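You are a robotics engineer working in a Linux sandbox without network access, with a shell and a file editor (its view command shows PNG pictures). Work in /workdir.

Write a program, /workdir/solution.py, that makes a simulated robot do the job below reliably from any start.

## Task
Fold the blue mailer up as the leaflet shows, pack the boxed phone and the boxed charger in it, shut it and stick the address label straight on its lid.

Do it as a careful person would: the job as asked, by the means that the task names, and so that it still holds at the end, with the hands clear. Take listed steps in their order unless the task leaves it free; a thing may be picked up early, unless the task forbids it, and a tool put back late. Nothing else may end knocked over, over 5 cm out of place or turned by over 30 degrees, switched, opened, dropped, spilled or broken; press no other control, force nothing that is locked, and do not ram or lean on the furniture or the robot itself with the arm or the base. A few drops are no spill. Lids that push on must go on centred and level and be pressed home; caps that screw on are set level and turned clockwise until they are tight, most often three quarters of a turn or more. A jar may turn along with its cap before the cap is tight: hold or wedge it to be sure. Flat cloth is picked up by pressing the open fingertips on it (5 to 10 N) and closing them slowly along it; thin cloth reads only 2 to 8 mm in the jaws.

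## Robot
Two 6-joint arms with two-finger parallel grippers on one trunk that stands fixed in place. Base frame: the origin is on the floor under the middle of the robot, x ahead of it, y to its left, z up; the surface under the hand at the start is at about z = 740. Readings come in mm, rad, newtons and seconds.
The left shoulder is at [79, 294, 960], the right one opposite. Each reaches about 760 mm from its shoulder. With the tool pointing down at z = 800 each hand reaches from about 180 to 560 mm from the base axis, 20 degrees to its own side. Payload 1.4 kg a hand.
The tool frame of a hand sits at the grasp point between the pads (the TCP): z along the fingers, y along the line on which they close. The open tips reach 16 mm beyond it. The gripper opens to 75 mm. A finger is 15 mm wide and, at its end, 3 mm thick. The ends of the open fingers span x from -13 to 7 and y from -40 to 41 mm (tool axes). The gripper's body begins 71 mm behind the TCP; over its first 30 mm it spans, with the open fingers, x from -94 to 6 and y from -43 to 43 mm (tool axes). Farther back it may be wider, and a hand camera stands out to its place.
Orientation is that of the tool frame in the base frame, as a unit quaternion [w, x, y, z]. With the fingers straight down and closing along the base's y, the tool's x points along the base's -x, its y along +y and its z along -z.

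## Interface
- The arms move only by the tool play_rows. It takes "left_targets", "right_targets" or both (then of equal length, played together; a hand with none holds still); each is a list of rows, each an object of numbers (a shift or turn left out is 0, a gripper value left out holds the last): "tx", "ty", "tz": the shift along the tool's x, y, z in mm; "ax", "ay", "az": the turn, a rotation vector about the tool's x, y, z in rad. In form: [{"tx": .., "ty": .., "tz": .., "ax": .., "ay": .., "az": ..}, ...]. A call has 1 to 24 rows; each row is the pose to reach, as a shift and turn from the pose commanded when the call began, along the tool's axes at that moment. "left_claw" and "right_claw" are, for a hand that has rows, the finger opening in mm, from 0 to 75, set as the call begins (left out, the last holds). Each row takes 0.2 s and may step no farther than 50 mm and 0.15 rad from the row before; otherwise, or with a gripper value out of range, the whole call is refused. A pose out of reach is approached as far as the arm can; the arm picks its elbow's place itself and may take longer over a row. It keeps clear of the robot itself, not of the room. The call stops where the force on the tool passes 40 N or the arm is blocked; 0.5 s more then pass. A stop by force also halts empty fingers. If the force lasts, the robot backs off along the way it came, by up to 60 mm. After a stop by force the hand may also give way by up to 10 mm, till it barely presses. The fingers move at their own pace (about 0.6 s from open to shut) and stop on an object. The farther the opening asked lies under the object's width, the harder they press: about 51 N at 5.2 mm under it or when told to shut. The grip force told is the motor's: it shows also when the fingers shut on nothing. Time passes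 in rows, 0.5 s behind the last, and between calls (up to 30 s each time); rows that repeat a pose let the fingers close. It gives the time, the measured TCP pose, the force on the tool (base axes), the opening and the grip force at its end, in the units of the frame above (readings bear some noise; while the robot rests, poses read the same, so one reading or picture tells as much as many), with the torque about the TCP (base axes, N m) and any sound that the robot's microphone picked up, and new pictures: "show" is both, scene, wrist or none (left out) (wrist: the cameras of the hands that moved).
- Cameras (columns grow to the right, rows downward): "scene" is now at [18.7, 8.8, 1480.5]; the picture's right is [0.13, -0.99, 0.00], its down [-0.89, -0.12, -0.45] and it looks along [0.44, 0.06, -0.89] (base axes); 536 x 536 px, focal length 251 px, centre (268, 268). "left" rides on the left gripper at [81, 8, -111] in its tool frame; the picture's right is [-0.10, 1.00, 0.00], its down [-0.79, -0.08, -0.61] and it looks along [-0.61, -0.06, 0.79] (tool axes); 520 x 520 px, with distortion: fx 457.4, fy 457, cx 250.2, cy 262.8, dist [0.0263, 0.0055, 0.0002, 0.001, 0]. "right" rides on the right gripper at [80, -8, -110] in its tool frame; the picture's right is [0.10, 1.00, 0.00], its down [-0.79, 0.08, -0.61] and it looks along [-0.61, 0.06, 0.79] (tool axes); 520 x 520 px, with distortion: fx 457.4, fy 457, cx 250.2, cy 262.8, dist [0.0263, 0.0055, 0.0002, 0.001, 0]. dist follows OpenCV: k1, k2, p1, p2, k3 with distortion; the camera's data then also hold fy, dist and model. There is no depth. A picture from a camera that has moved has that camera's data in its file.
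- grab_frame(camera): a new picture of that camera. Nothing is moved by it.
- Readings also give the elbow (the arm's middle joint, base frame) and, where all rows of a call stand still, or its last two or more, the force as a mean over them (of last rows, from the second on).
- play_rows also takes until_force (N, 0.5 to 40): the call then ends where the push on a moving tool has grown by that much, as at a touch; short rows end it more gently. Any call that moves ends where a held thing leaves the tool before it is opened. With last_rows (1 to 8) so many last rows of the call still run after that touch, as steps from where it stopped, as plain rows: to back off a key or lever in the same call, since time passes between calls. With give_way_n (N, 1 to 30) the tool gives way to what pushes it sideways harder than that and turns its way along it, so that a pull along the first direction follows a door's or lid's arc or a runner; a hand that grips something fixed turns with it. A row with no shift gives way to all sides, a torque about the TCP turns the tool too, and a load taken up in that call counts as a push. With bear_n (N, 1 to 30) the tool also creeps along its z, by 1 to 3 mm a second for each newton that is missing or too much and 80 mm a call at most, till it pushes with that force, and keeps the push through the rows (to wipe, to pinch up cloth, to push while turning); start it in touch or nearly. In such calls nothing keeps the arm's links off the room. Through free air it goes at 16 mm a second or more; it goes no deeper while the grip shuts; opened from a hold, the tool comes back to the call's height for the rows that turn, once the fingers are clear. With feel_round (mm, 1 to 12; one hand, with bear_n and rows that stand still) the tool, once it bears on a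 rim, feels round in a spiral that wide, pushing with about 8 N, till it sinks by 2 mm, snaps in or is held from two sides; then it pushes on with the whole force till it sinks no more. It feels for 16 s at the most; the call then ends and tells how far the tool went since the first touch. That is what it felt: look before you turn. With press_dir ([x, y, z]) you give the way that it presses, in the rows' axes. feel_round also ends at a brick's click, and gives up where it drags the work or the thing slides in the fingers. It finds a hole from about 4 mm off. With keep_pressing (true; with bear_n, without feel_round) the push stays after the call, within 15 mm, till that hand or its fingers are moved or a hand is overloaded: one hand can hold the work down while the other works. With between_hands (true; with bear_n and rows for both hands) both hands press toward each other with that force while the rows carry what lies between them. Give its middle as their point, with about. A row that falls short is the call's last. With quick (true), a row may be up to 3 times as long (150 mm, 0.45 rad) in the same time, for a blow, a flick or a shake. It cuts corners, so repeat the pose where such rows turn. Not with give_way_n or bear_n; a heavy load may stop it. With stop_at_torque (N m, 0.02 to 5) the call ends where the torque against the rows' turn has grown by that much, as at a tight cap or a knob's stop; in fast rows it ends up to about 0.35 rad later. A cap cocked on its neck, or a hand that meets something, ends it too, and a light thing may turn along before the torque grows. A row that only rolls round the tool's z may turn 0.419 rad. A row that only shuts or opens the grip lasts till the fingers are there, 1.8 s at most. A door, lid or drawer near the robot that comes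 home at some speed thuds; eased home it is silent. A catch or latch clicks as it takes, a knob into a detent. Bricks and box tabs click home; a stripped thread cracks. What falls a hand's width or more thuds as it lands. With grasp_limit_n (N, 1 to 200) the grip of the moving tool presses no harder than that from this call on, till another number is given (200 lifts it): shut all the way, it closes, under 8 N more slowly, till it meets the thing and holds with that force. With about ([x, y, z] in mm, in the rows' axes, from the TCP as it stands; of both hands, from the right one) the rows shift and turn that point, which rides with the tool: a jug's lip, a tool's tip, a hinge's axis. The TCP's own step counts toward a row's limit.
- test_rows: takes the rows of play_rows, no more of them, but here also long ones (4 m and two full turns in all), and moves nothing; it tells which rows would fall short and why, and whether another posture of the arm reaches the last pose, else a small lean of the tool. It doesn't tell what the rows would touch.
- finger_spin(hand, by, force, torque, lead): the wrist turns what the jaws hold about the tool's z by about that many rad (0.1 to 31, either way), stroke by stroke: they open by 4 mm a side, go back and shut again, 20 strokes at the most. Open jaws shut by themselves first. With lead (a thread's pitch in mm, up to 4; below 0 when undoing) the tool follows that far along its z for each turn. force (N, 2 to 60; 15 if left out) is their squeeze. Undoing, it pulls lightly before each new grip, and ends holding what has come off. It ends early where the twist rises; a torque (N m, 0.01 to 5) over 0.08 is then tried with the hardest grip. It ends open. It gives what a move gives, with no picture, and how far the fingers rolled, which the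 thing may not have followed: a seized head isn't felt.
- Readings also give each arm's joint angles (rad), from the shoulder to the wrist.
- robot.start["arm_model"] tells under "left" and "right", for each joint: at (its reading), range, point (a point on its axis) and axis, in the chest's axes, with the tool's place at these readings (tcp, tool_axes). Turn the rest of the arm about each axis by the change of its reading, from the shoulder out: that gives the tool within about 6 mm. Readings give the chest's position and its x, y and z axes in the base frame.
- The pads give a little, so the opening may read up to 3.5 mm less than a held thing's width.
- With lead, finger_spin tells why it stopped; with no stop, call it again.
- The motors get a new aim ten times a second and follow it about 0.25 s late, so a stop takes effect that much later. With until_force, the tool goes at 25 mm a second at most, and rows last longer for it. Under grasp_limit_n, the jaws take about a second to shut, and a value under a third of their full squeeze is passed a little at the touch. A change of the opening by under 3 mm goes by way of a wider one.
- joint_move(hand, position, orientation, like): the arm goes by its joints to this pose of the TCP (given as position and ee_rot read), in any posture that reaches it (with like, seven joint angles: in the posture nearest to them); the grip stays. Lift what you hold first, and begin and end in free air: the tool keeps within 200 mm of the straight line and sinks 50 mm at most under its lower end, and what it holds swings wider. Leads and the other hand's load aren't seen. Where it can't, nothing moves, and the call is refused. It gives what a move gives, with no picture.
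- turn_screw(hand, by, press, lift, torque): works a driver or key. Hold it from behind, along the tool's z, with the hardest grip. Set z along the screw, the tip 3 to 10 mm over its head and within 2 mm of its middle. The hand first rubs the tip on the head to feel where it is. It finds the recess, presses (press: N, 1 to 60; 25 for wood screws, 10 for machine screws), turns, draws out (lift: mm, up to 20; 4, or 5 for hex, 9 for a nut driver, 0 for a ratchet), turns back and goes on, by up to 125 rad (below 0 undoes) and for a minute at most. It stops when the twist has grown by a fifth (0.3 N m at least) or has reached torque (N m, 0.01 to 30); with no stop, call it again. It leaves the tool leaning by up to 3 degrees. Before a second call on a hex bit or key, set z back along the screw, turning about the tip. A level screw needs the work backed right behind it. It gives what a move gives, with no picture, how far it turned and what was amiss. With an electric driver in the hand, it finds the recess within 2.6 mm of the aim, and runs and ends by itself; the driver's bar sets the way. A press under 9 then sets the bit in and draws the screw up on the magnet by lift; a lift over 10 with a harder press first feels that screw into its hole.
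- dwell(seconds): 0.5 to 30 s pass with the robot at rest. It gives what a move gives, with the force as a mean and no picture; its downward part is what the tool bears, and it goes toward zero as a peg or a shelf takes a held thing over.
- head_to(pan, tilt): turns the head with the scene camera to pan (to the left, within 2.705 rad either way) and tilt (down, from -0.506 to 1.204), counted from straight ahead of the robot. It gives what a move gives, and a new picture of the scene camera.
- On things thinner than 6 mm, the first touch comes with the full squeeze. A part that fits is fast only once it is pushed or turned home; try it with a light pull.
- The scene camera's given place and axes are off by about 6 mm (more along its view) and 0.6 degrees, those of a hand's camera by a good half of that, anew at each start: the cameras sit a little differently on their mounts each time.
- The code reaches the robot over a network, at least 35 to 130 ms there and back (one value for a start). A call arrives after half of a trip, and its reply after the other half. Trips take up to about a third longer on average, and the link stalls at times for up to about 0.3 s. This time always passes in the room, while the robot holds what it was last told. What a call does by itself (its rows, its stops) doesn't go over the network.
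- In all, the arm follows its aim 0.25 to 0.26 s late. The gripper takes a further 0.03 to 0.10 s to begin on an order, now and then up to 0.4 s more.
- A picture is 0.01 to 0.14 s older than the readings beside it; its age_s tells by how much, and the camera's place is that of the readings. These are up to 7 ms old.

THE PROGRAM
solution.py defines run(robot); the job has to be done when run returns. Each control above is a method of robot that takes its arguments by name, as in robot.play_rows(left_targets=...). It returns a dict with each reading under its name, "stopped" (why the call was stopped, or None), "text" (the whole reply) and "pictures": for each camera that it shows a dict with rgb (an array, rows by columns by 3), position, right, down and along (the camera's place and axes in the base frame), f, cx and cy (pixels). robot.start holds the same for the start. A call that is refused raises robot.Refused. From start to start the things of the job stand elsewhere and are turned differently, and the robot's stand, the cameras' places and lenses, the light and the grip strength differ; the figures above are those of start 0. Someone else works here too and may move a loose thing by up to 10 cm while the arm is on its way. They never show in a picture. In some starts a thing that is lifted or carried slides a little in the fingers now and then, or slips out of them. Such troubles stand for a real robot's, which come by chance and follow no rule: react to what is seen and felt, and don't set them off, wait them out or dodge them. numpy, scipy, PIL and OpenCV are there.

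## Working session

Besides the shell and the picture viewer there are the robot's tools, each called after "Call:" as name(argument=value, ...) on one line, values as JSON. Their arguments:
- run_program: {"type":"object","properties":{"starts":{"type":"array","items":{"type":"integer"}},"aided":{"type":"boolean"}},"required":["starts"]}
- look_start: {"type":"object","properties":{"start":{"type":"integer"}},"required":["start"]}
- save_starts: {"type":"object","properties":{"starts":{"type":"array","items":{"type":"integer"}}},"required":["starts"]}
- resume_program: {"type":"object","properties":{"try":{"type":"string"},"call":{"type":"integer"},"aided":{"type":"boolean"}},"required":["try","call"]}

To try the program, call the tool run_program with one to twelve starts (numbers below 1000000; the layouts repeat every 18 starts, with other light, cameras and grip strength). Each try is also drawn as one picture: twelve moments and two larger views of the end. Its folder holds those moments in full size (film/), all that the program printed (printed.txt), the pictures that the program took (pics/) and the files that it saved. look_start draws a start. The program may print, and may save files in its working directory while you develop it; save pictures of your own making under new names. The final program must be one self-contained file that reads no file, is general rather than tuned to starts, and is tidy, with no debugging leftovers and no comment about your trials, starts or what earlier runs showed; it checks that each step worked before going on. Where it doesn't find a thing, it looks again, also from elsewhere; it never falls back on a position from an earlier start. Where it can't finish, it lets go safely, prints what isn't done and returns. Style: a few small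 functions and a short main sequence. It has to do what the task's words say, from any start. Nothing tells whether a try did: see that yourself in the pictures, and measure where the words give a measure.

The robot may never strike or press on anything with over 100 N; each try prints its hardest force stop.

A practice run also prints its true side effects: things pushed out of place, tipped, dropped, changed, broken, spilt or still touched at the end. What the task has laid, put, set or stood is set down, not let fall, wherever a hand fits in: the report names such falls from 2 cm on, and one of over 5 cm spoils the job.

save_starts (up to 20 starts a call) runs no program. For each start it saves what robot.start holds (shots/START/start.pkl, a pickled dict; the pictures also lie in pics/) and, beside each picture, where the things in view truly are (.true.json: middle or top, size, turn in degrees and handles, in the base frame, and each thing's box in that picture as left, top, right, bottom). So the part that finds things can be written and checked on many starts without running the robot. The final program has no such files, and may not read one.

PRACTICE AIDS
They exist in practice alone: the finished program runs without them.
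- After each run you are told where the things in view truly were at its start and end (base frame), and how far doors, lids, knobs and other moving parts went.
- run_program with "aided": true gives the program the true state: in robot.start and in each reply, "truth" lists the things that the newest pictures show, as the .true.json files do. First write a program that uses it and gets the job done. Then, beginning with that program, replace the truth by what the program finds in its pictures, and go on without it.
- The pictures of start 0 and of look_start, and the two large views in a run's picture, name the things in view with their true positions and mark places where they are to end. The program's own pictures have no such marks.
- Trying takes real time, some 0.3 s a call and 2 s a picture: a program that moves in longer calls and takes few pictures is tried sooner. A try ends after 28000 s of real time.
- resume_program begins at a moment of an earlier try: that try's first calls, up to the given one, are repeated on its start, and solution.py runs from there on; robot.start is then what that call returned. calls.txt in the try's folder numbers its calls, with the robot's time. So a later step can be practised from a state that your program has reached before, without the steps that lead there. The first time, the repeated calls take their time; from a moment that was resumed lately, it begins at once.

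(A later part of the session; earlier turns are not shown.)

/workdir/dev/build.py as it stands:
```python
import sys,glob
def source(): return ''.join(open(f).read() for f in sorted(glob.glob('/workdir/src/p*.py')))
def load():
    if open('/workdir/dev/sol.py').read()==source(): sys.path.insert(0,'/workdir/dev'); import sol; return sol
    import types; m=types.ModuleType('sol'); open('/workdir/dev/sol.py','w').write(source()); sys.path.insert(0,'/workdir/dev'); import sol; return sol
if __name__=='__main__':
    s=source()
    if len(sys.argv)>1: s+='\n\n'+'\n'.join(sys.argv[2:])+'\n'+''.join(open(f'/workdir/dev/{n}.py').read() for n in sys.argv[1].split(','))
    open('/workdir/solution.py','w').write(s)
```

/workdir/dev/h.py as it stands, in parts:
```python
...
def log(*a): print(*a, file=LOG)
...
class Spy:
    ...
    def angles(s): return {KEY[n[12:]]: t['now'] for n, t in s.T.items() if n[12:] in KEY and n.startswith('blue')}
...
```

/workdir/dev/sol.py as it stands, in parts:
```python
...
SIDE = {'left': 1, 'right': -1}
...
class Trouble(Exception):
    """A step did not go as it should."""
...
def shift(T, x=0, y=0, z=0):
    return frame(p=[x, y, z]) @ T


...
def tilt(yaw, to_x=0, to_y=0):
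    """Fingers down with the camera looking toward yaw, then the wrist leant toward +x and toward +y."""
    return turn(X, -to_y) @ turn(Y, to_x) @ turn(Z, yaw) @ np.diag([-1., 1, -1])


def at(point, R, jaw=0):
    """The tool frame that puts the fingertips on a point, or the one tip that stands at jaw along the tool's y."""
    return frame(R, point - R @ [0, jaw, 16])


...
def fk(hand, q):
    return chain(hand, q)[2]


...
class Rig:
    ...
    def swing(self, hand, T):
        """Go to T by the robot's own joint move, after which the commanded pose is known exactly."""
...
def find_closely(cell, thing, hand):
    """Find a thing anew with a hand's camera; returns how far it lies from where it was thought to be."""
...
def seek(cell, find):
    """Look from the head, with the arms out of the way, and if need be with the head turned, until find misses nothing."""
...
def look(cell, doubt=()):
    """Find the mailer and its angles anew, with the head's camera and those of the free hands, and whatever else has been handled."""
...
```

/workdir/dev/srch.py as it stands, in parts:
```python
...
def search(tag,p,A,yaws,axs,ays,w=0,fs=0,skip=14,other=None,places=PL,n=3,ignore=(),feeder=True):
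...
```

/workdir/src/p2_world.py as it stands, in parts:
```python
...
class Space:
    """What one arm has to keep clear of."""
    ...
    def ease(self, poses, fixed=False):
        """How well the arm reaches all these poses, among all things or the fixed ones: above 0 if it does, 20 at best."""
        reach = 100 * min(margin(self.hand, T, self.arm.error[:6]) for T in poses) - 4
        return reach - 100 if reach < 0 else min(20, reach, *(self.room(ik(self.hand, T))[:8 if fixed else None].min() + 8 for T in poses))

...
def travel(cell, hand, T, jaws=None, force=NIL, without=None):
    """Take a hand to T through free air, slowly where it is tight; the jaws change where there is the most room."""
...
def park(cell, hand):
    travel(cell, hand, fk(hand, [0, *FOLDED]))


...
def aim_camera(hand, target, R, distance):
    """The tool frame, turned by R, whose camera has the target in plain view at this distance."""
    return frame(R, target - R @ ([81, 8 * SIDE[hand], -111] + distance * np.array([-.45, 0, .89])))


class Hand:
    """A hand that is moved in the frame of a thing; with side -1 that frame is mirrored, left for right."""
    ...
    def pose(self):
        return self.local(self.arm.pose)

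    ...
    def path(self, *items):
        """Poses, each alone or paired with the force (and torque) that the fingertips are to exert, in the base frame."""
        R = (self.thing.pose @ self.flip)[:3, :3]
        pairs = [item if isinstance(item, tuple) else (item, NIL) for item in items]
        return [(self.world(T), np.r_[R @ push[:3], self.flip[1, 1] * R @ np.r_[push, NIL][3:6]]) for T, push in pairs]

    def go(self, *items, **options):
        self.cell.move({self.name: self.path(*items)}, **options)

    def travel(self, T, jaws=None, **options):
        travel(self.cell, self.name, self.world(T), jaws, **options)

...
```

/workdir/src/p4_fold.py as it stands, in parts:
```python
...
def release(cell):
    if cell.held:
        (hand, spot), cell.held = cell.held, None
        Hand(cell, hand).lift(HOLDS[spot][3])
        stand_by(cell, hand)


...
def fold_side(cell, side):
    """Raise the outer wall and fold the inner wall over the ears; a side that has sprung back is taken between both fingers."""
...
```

```bash
cd /workdir; cat > /tmp/e.py <<'EOF'
import sys; sys.path.insert(0,'/workdir/dev'); from sub import sub
sub(3,'''    if not cell.held and not all(thing.sure for thing in (*cell.goods, cell.label)):
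        for hand in SIDE:
            park(cell, hand)
        seek(cell, find_loose)
''','''    unsure = [thing for thing in (*cell.goods, cell.label) if not thing.sure]
    if unsure and not cell.held:
        for hand in SIDE:
            park(cell, hand)
        with suppress(Trouble):
            seek(cell, find_loose)
        for thing in unsure:
            seek_closely(cell, thing)
''')
sub(3,'''def guesses(cell, name):''','''def seek_closely(cell, thing):
    """Look for a thing that the head has not seen with a hand's camera, from above where it last lay."""
    if not thing.sure:
        hand = 'left' if thing is cell.label else 'right'
        space = Space(cell, hand, 75)
        poses = [aim_camera(hand, thing.pose[:3, 3], tilt(yaw * SIDE[hand], to_x, to_y * SIDE[hand]), 300)
                 for yaw, to_x, to_y in product((-20, 30, -70), (0, -20), (0, 20))]
        travel(cell, hand, max(poses, key=lambda T: space.ease([T])), 75)
        find_closely(cell, thing, hand)
        thing.sure = True


def guesses(cell, name):''')
sub(6,'''    if not arm.sure:
        cell.swing(hand, fk(hand, arm.q))
''','''    if not arm.sure:
        with suppress(Trouble):
            cell.swing(hand, fk(hand, arm.q))
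''')
sub(6,'''            return look(cell, doubt)
    raise Trouble('the hands''','''            return look(cell, doubt)
        for hand in sorted(SIDE, key=lambda hand: -cell.arms[hand].pose[2, 3]):
            with suppress(Trouble):
                park(cell, hand)
        cell.held = None
    raise Trouble('the hands''')
EOF
python3 /tmp/e.py
cat > dev/x_grip.py <<'EOF'
def seat_wall(hand, side):
    cell, T = hand.cell, at([-29, 90, 30], tilt(0, -11))
    hand.go(shift(T, z=-9), jaws=22, step=4)
    hand.go((T, 3 * Z), jaws=7.5, step=4, hold=3)
    def note(k): log('   EXP', k, f'w{hand.arm.width:.1f} g{hand.arm.grip:.0f}', f"lt={cell.robot.angles()['top',1]:.0f} B={cell.robot.angles()['back']:.0f} F={cell.robot.angles()['front']:.0f}")
    release(cell)
    other = Hand(cell, 'right', -1); W = at([54, 122, 122], tilt(0, -14, 20))
    hand.go(T, jaws=13, hold=2)
    other.travel(shift(W, 50, 2), 0); other.go((W, -1.5 * X), step=12); note('pushed')
    other.go(shift(W, 18, 2), shift(W, 18, 40, 15), step=20); note('left')
    for k in range(4):
        hand.go(T, jaws=14, hold=2); hand.go(T, jaws=0, grip=7.5, hold=7); note('B1 7.5'); hand.go(T, jaws=0, grip=15, hold=2); note('B2 15')
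    for k in range(4):
        hand.go(T, jaws=14, hold=2); hand.go(T, jaws=0, grip=3, hold=9); note('E1 3'); hand.go(T, jaws=0, grip=15, hold=2); note('E2 15')
    for k in range(4):
        hand.go(T, jaws=12.5, hold=2); hand.go(T, jaws=8.2, hold=3); note('C 8.2')
    for lean, z, down in ((0, 30, 26), (0, 18, 26), (-5, 18, 26), (5, 18, 26), (-10, 18, 26), (0, 30, 32), (0, 45, 26)):
      for k in range(2):
        U = at([-29, 90, z], tilt(0, -11, lean))
        hand.go(U, jaws=14, hold=2, step=4); hand.go(U, jaws=0, grip=7.5, hold=7); hand.go(U, jaws=0, grip=15, hold=2); note('grip')
        hand.go((U, [4, 0, -down]), (shift(U, z=-6), [4, 0, -down]), step=3, hold=2); note(f'drag {lean} {z} {down}')
        hand.go(hand.pose)
        if 'click' in cell.heard: raise Enough
    raise Enough
def experiment(cell):
    cell.heard = ''
    fold_side(cell, 1)
EOF
python3 dev/build.py h,x_grip "TRUTH=0" "RESUME=('096_start61',323)"
```

```text
(no output)
```

Call:
resume_program(try="096_start61", call=323, aided=true)

```text
start 61: the program ran to its end; ended at 982 s after 155 calls; force stops 0; side effects: pc mailer left side is still touched; pc mailer left inner is still touched; picture: runs/097_start61/film.png
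truly, at the start (base frame, mm): blue mailer middle [420.0, 10.0, 741.0], turned -79.0 degrees; boxed phone middle [402.0, -365.0, 749.0], turned 33.0 degrees; blue mailer inside top [424.0, 11.0, 743.0], turned -79.0 degrees; boxed charger middle [501.0, -314.0, 750.0], turned -18.0 degrees; address label middle [353.0, 388.0, 815.0], turned -109.0 degrees; blue mailer left front ear middle [320.0, 106.0, 741.0], turned to -0.0 degrees (shut 90.0, open 0.0); blue mailer left outer wall middle [398.0, 133.0, 741.0], turned to -0.0 degrees (shut 90.0, open 0.0); blue mailer front wall middle [339.0, -5.0, 741.0], turned to 0.0 degrees (shut 90.0, open 0.0); blue mailer left wall top middle [391.0, 167.0, 741.0], turned to -0.0 degrees (shut 90.0, open 0.0); blue mailer right front ear middle [361.0, -116.0, 741.0], turned to -0.0 degrees (shut 90.0, open 0.0); blue mailer left inner wall middle [385.0, 200.0, 741.0], turned to -0.0 degrees (shut 90.0, open 0.0); blue mailer left back ear middle [480.0, 136.0, 741.0], turned to 0.0 degrees (shut 90.0, open 0.0); blue mailer right outer wall middle [443.0, -113.0, 741.0], turned to -0.0 degrees (shut 90.0, open 0.0); blue mailer right wall top middle [450.0, -147.0, 741.0], turned to -0.0 degrees (shut 90.0, open 0.0); blue mailer back wall middle [502.0, 25.0, 741.0], turned to -0.0 degrees (shut 90.0, open 0.0); blue mailer right inner wall middle [456.0, -181.0, 741.0], turned to -0.0 degrees (shut 90.0, open 0.0)
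truly, at the end (base frame, mm): blue mailer middle [382.0, 15.0, 741.0], turned -91.0 degrees; boxed phone middle [402.0, -365.0, 749.0], turned 33.0 degrees; blue mailer inside top [386.0, 15.0, 743.0], turned -91.0 degrees; boxed charger middle [501.0, -314.0, 750.0], turned -18.0 degrees; blue mailer left front ear middle [350.0, 106.0, 775.0], turned to 89.9 degrees (shut 90.0, open 0.0); blue mailer left outer wall middle [385.0, 108.0, 773.0], turned to 90.4 degrees (shut 90.0, open 0.0); blue mailer left back ear middle [419.0, 104.0, 775.0], turned to 89.9 degrees (shut 90.0, open 0.0); blue mailer right lid wing middle [449.0, -92.0, 853.0], turned to 5.2 degrees (shut 90.0, open 0.0); blue mailer front wall middle [325.0, 16.0, 772.0], turned to 79.9 degrees (shut 90.0, open 0.0); blue mailer back wall middle [439.0, 13.0, 773.0], turned to 79.8 degrees (shut 90.0, open 0.0); blue mailer left lid wing middle [454.0, 118.0, 853.0], turned to 7.8 degrees (shut 90.0, open 0.0); blue mailer right back ear middle [415.0, -78.0, 775.0], turned to 85.4 degrees (shut 90.0, open 0.0); blue mailer right inner wall middle [378.0, -179.0, 743.0], turned to 0.4 degrees (shut 90.0, open 0.0); blue mailer right wall top middle [378.0, -145.0, 742.0], turned to 0.5 degrees (shut 90.0, open 0.0); blue mailer lid middle [454.0, 13.0, 853.0], turned to -0.4 degrees (shut 90.0, open 0.0); blue mailer right outer wall middle [379.0, -110.0, 742.0], turned to 0.8 degrees (shut 90.0, open 0.0)
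truly, parts that move: blue mailer left front ear turns from 90 (shut) to 0 (open) degrees: -0 at the start, -23.1 to 165.3 on the way, 89.9 at the end; blue mailer left outer wall turns from 90 (shut) to 0 (open) degrees: -0 at the start, -0 to 92.6 on the way, 90.4 at the end; blue mailer front wall turns from 90 (shut) to 0 (open) degrees: 0 at the start, 0 to 147.8 on the way, 79.9 at the end; blue mailer left wall top turns from 90 (shut) to 0 (open) degrees: -0 at the start, -0 to 0.1 on the way, 0 at the end; blue mailer right front ear turns from 90 (shut) to 0 (open) degrees: -0 at the start, -23.1 to 159.7 on the way, 81.3 at the end; blue mailer left inner wall turns from 90 (shut) to 0 (open) degrees: -0 at the start, -0.1 to 122.8 on the way, 119.1 at the end; blue mailer left back ear turns from 90 (shut) to 0 (open) degrees: 0 at the start, -26.8 to 142.9 on the way, 89.9 at the end; blue mailer right outer wall turns from 90 (shut) to 0 (open) degrees: -0 at the start, -0.6 to 0.8 on the way, 0.8 at the end
prepare 478 M[382 15 -1.4] lfe=90 lo=90 F=80 rfe=81 li=119 lbe=90 B=80 rbe=85 rw=5 lw=8
```

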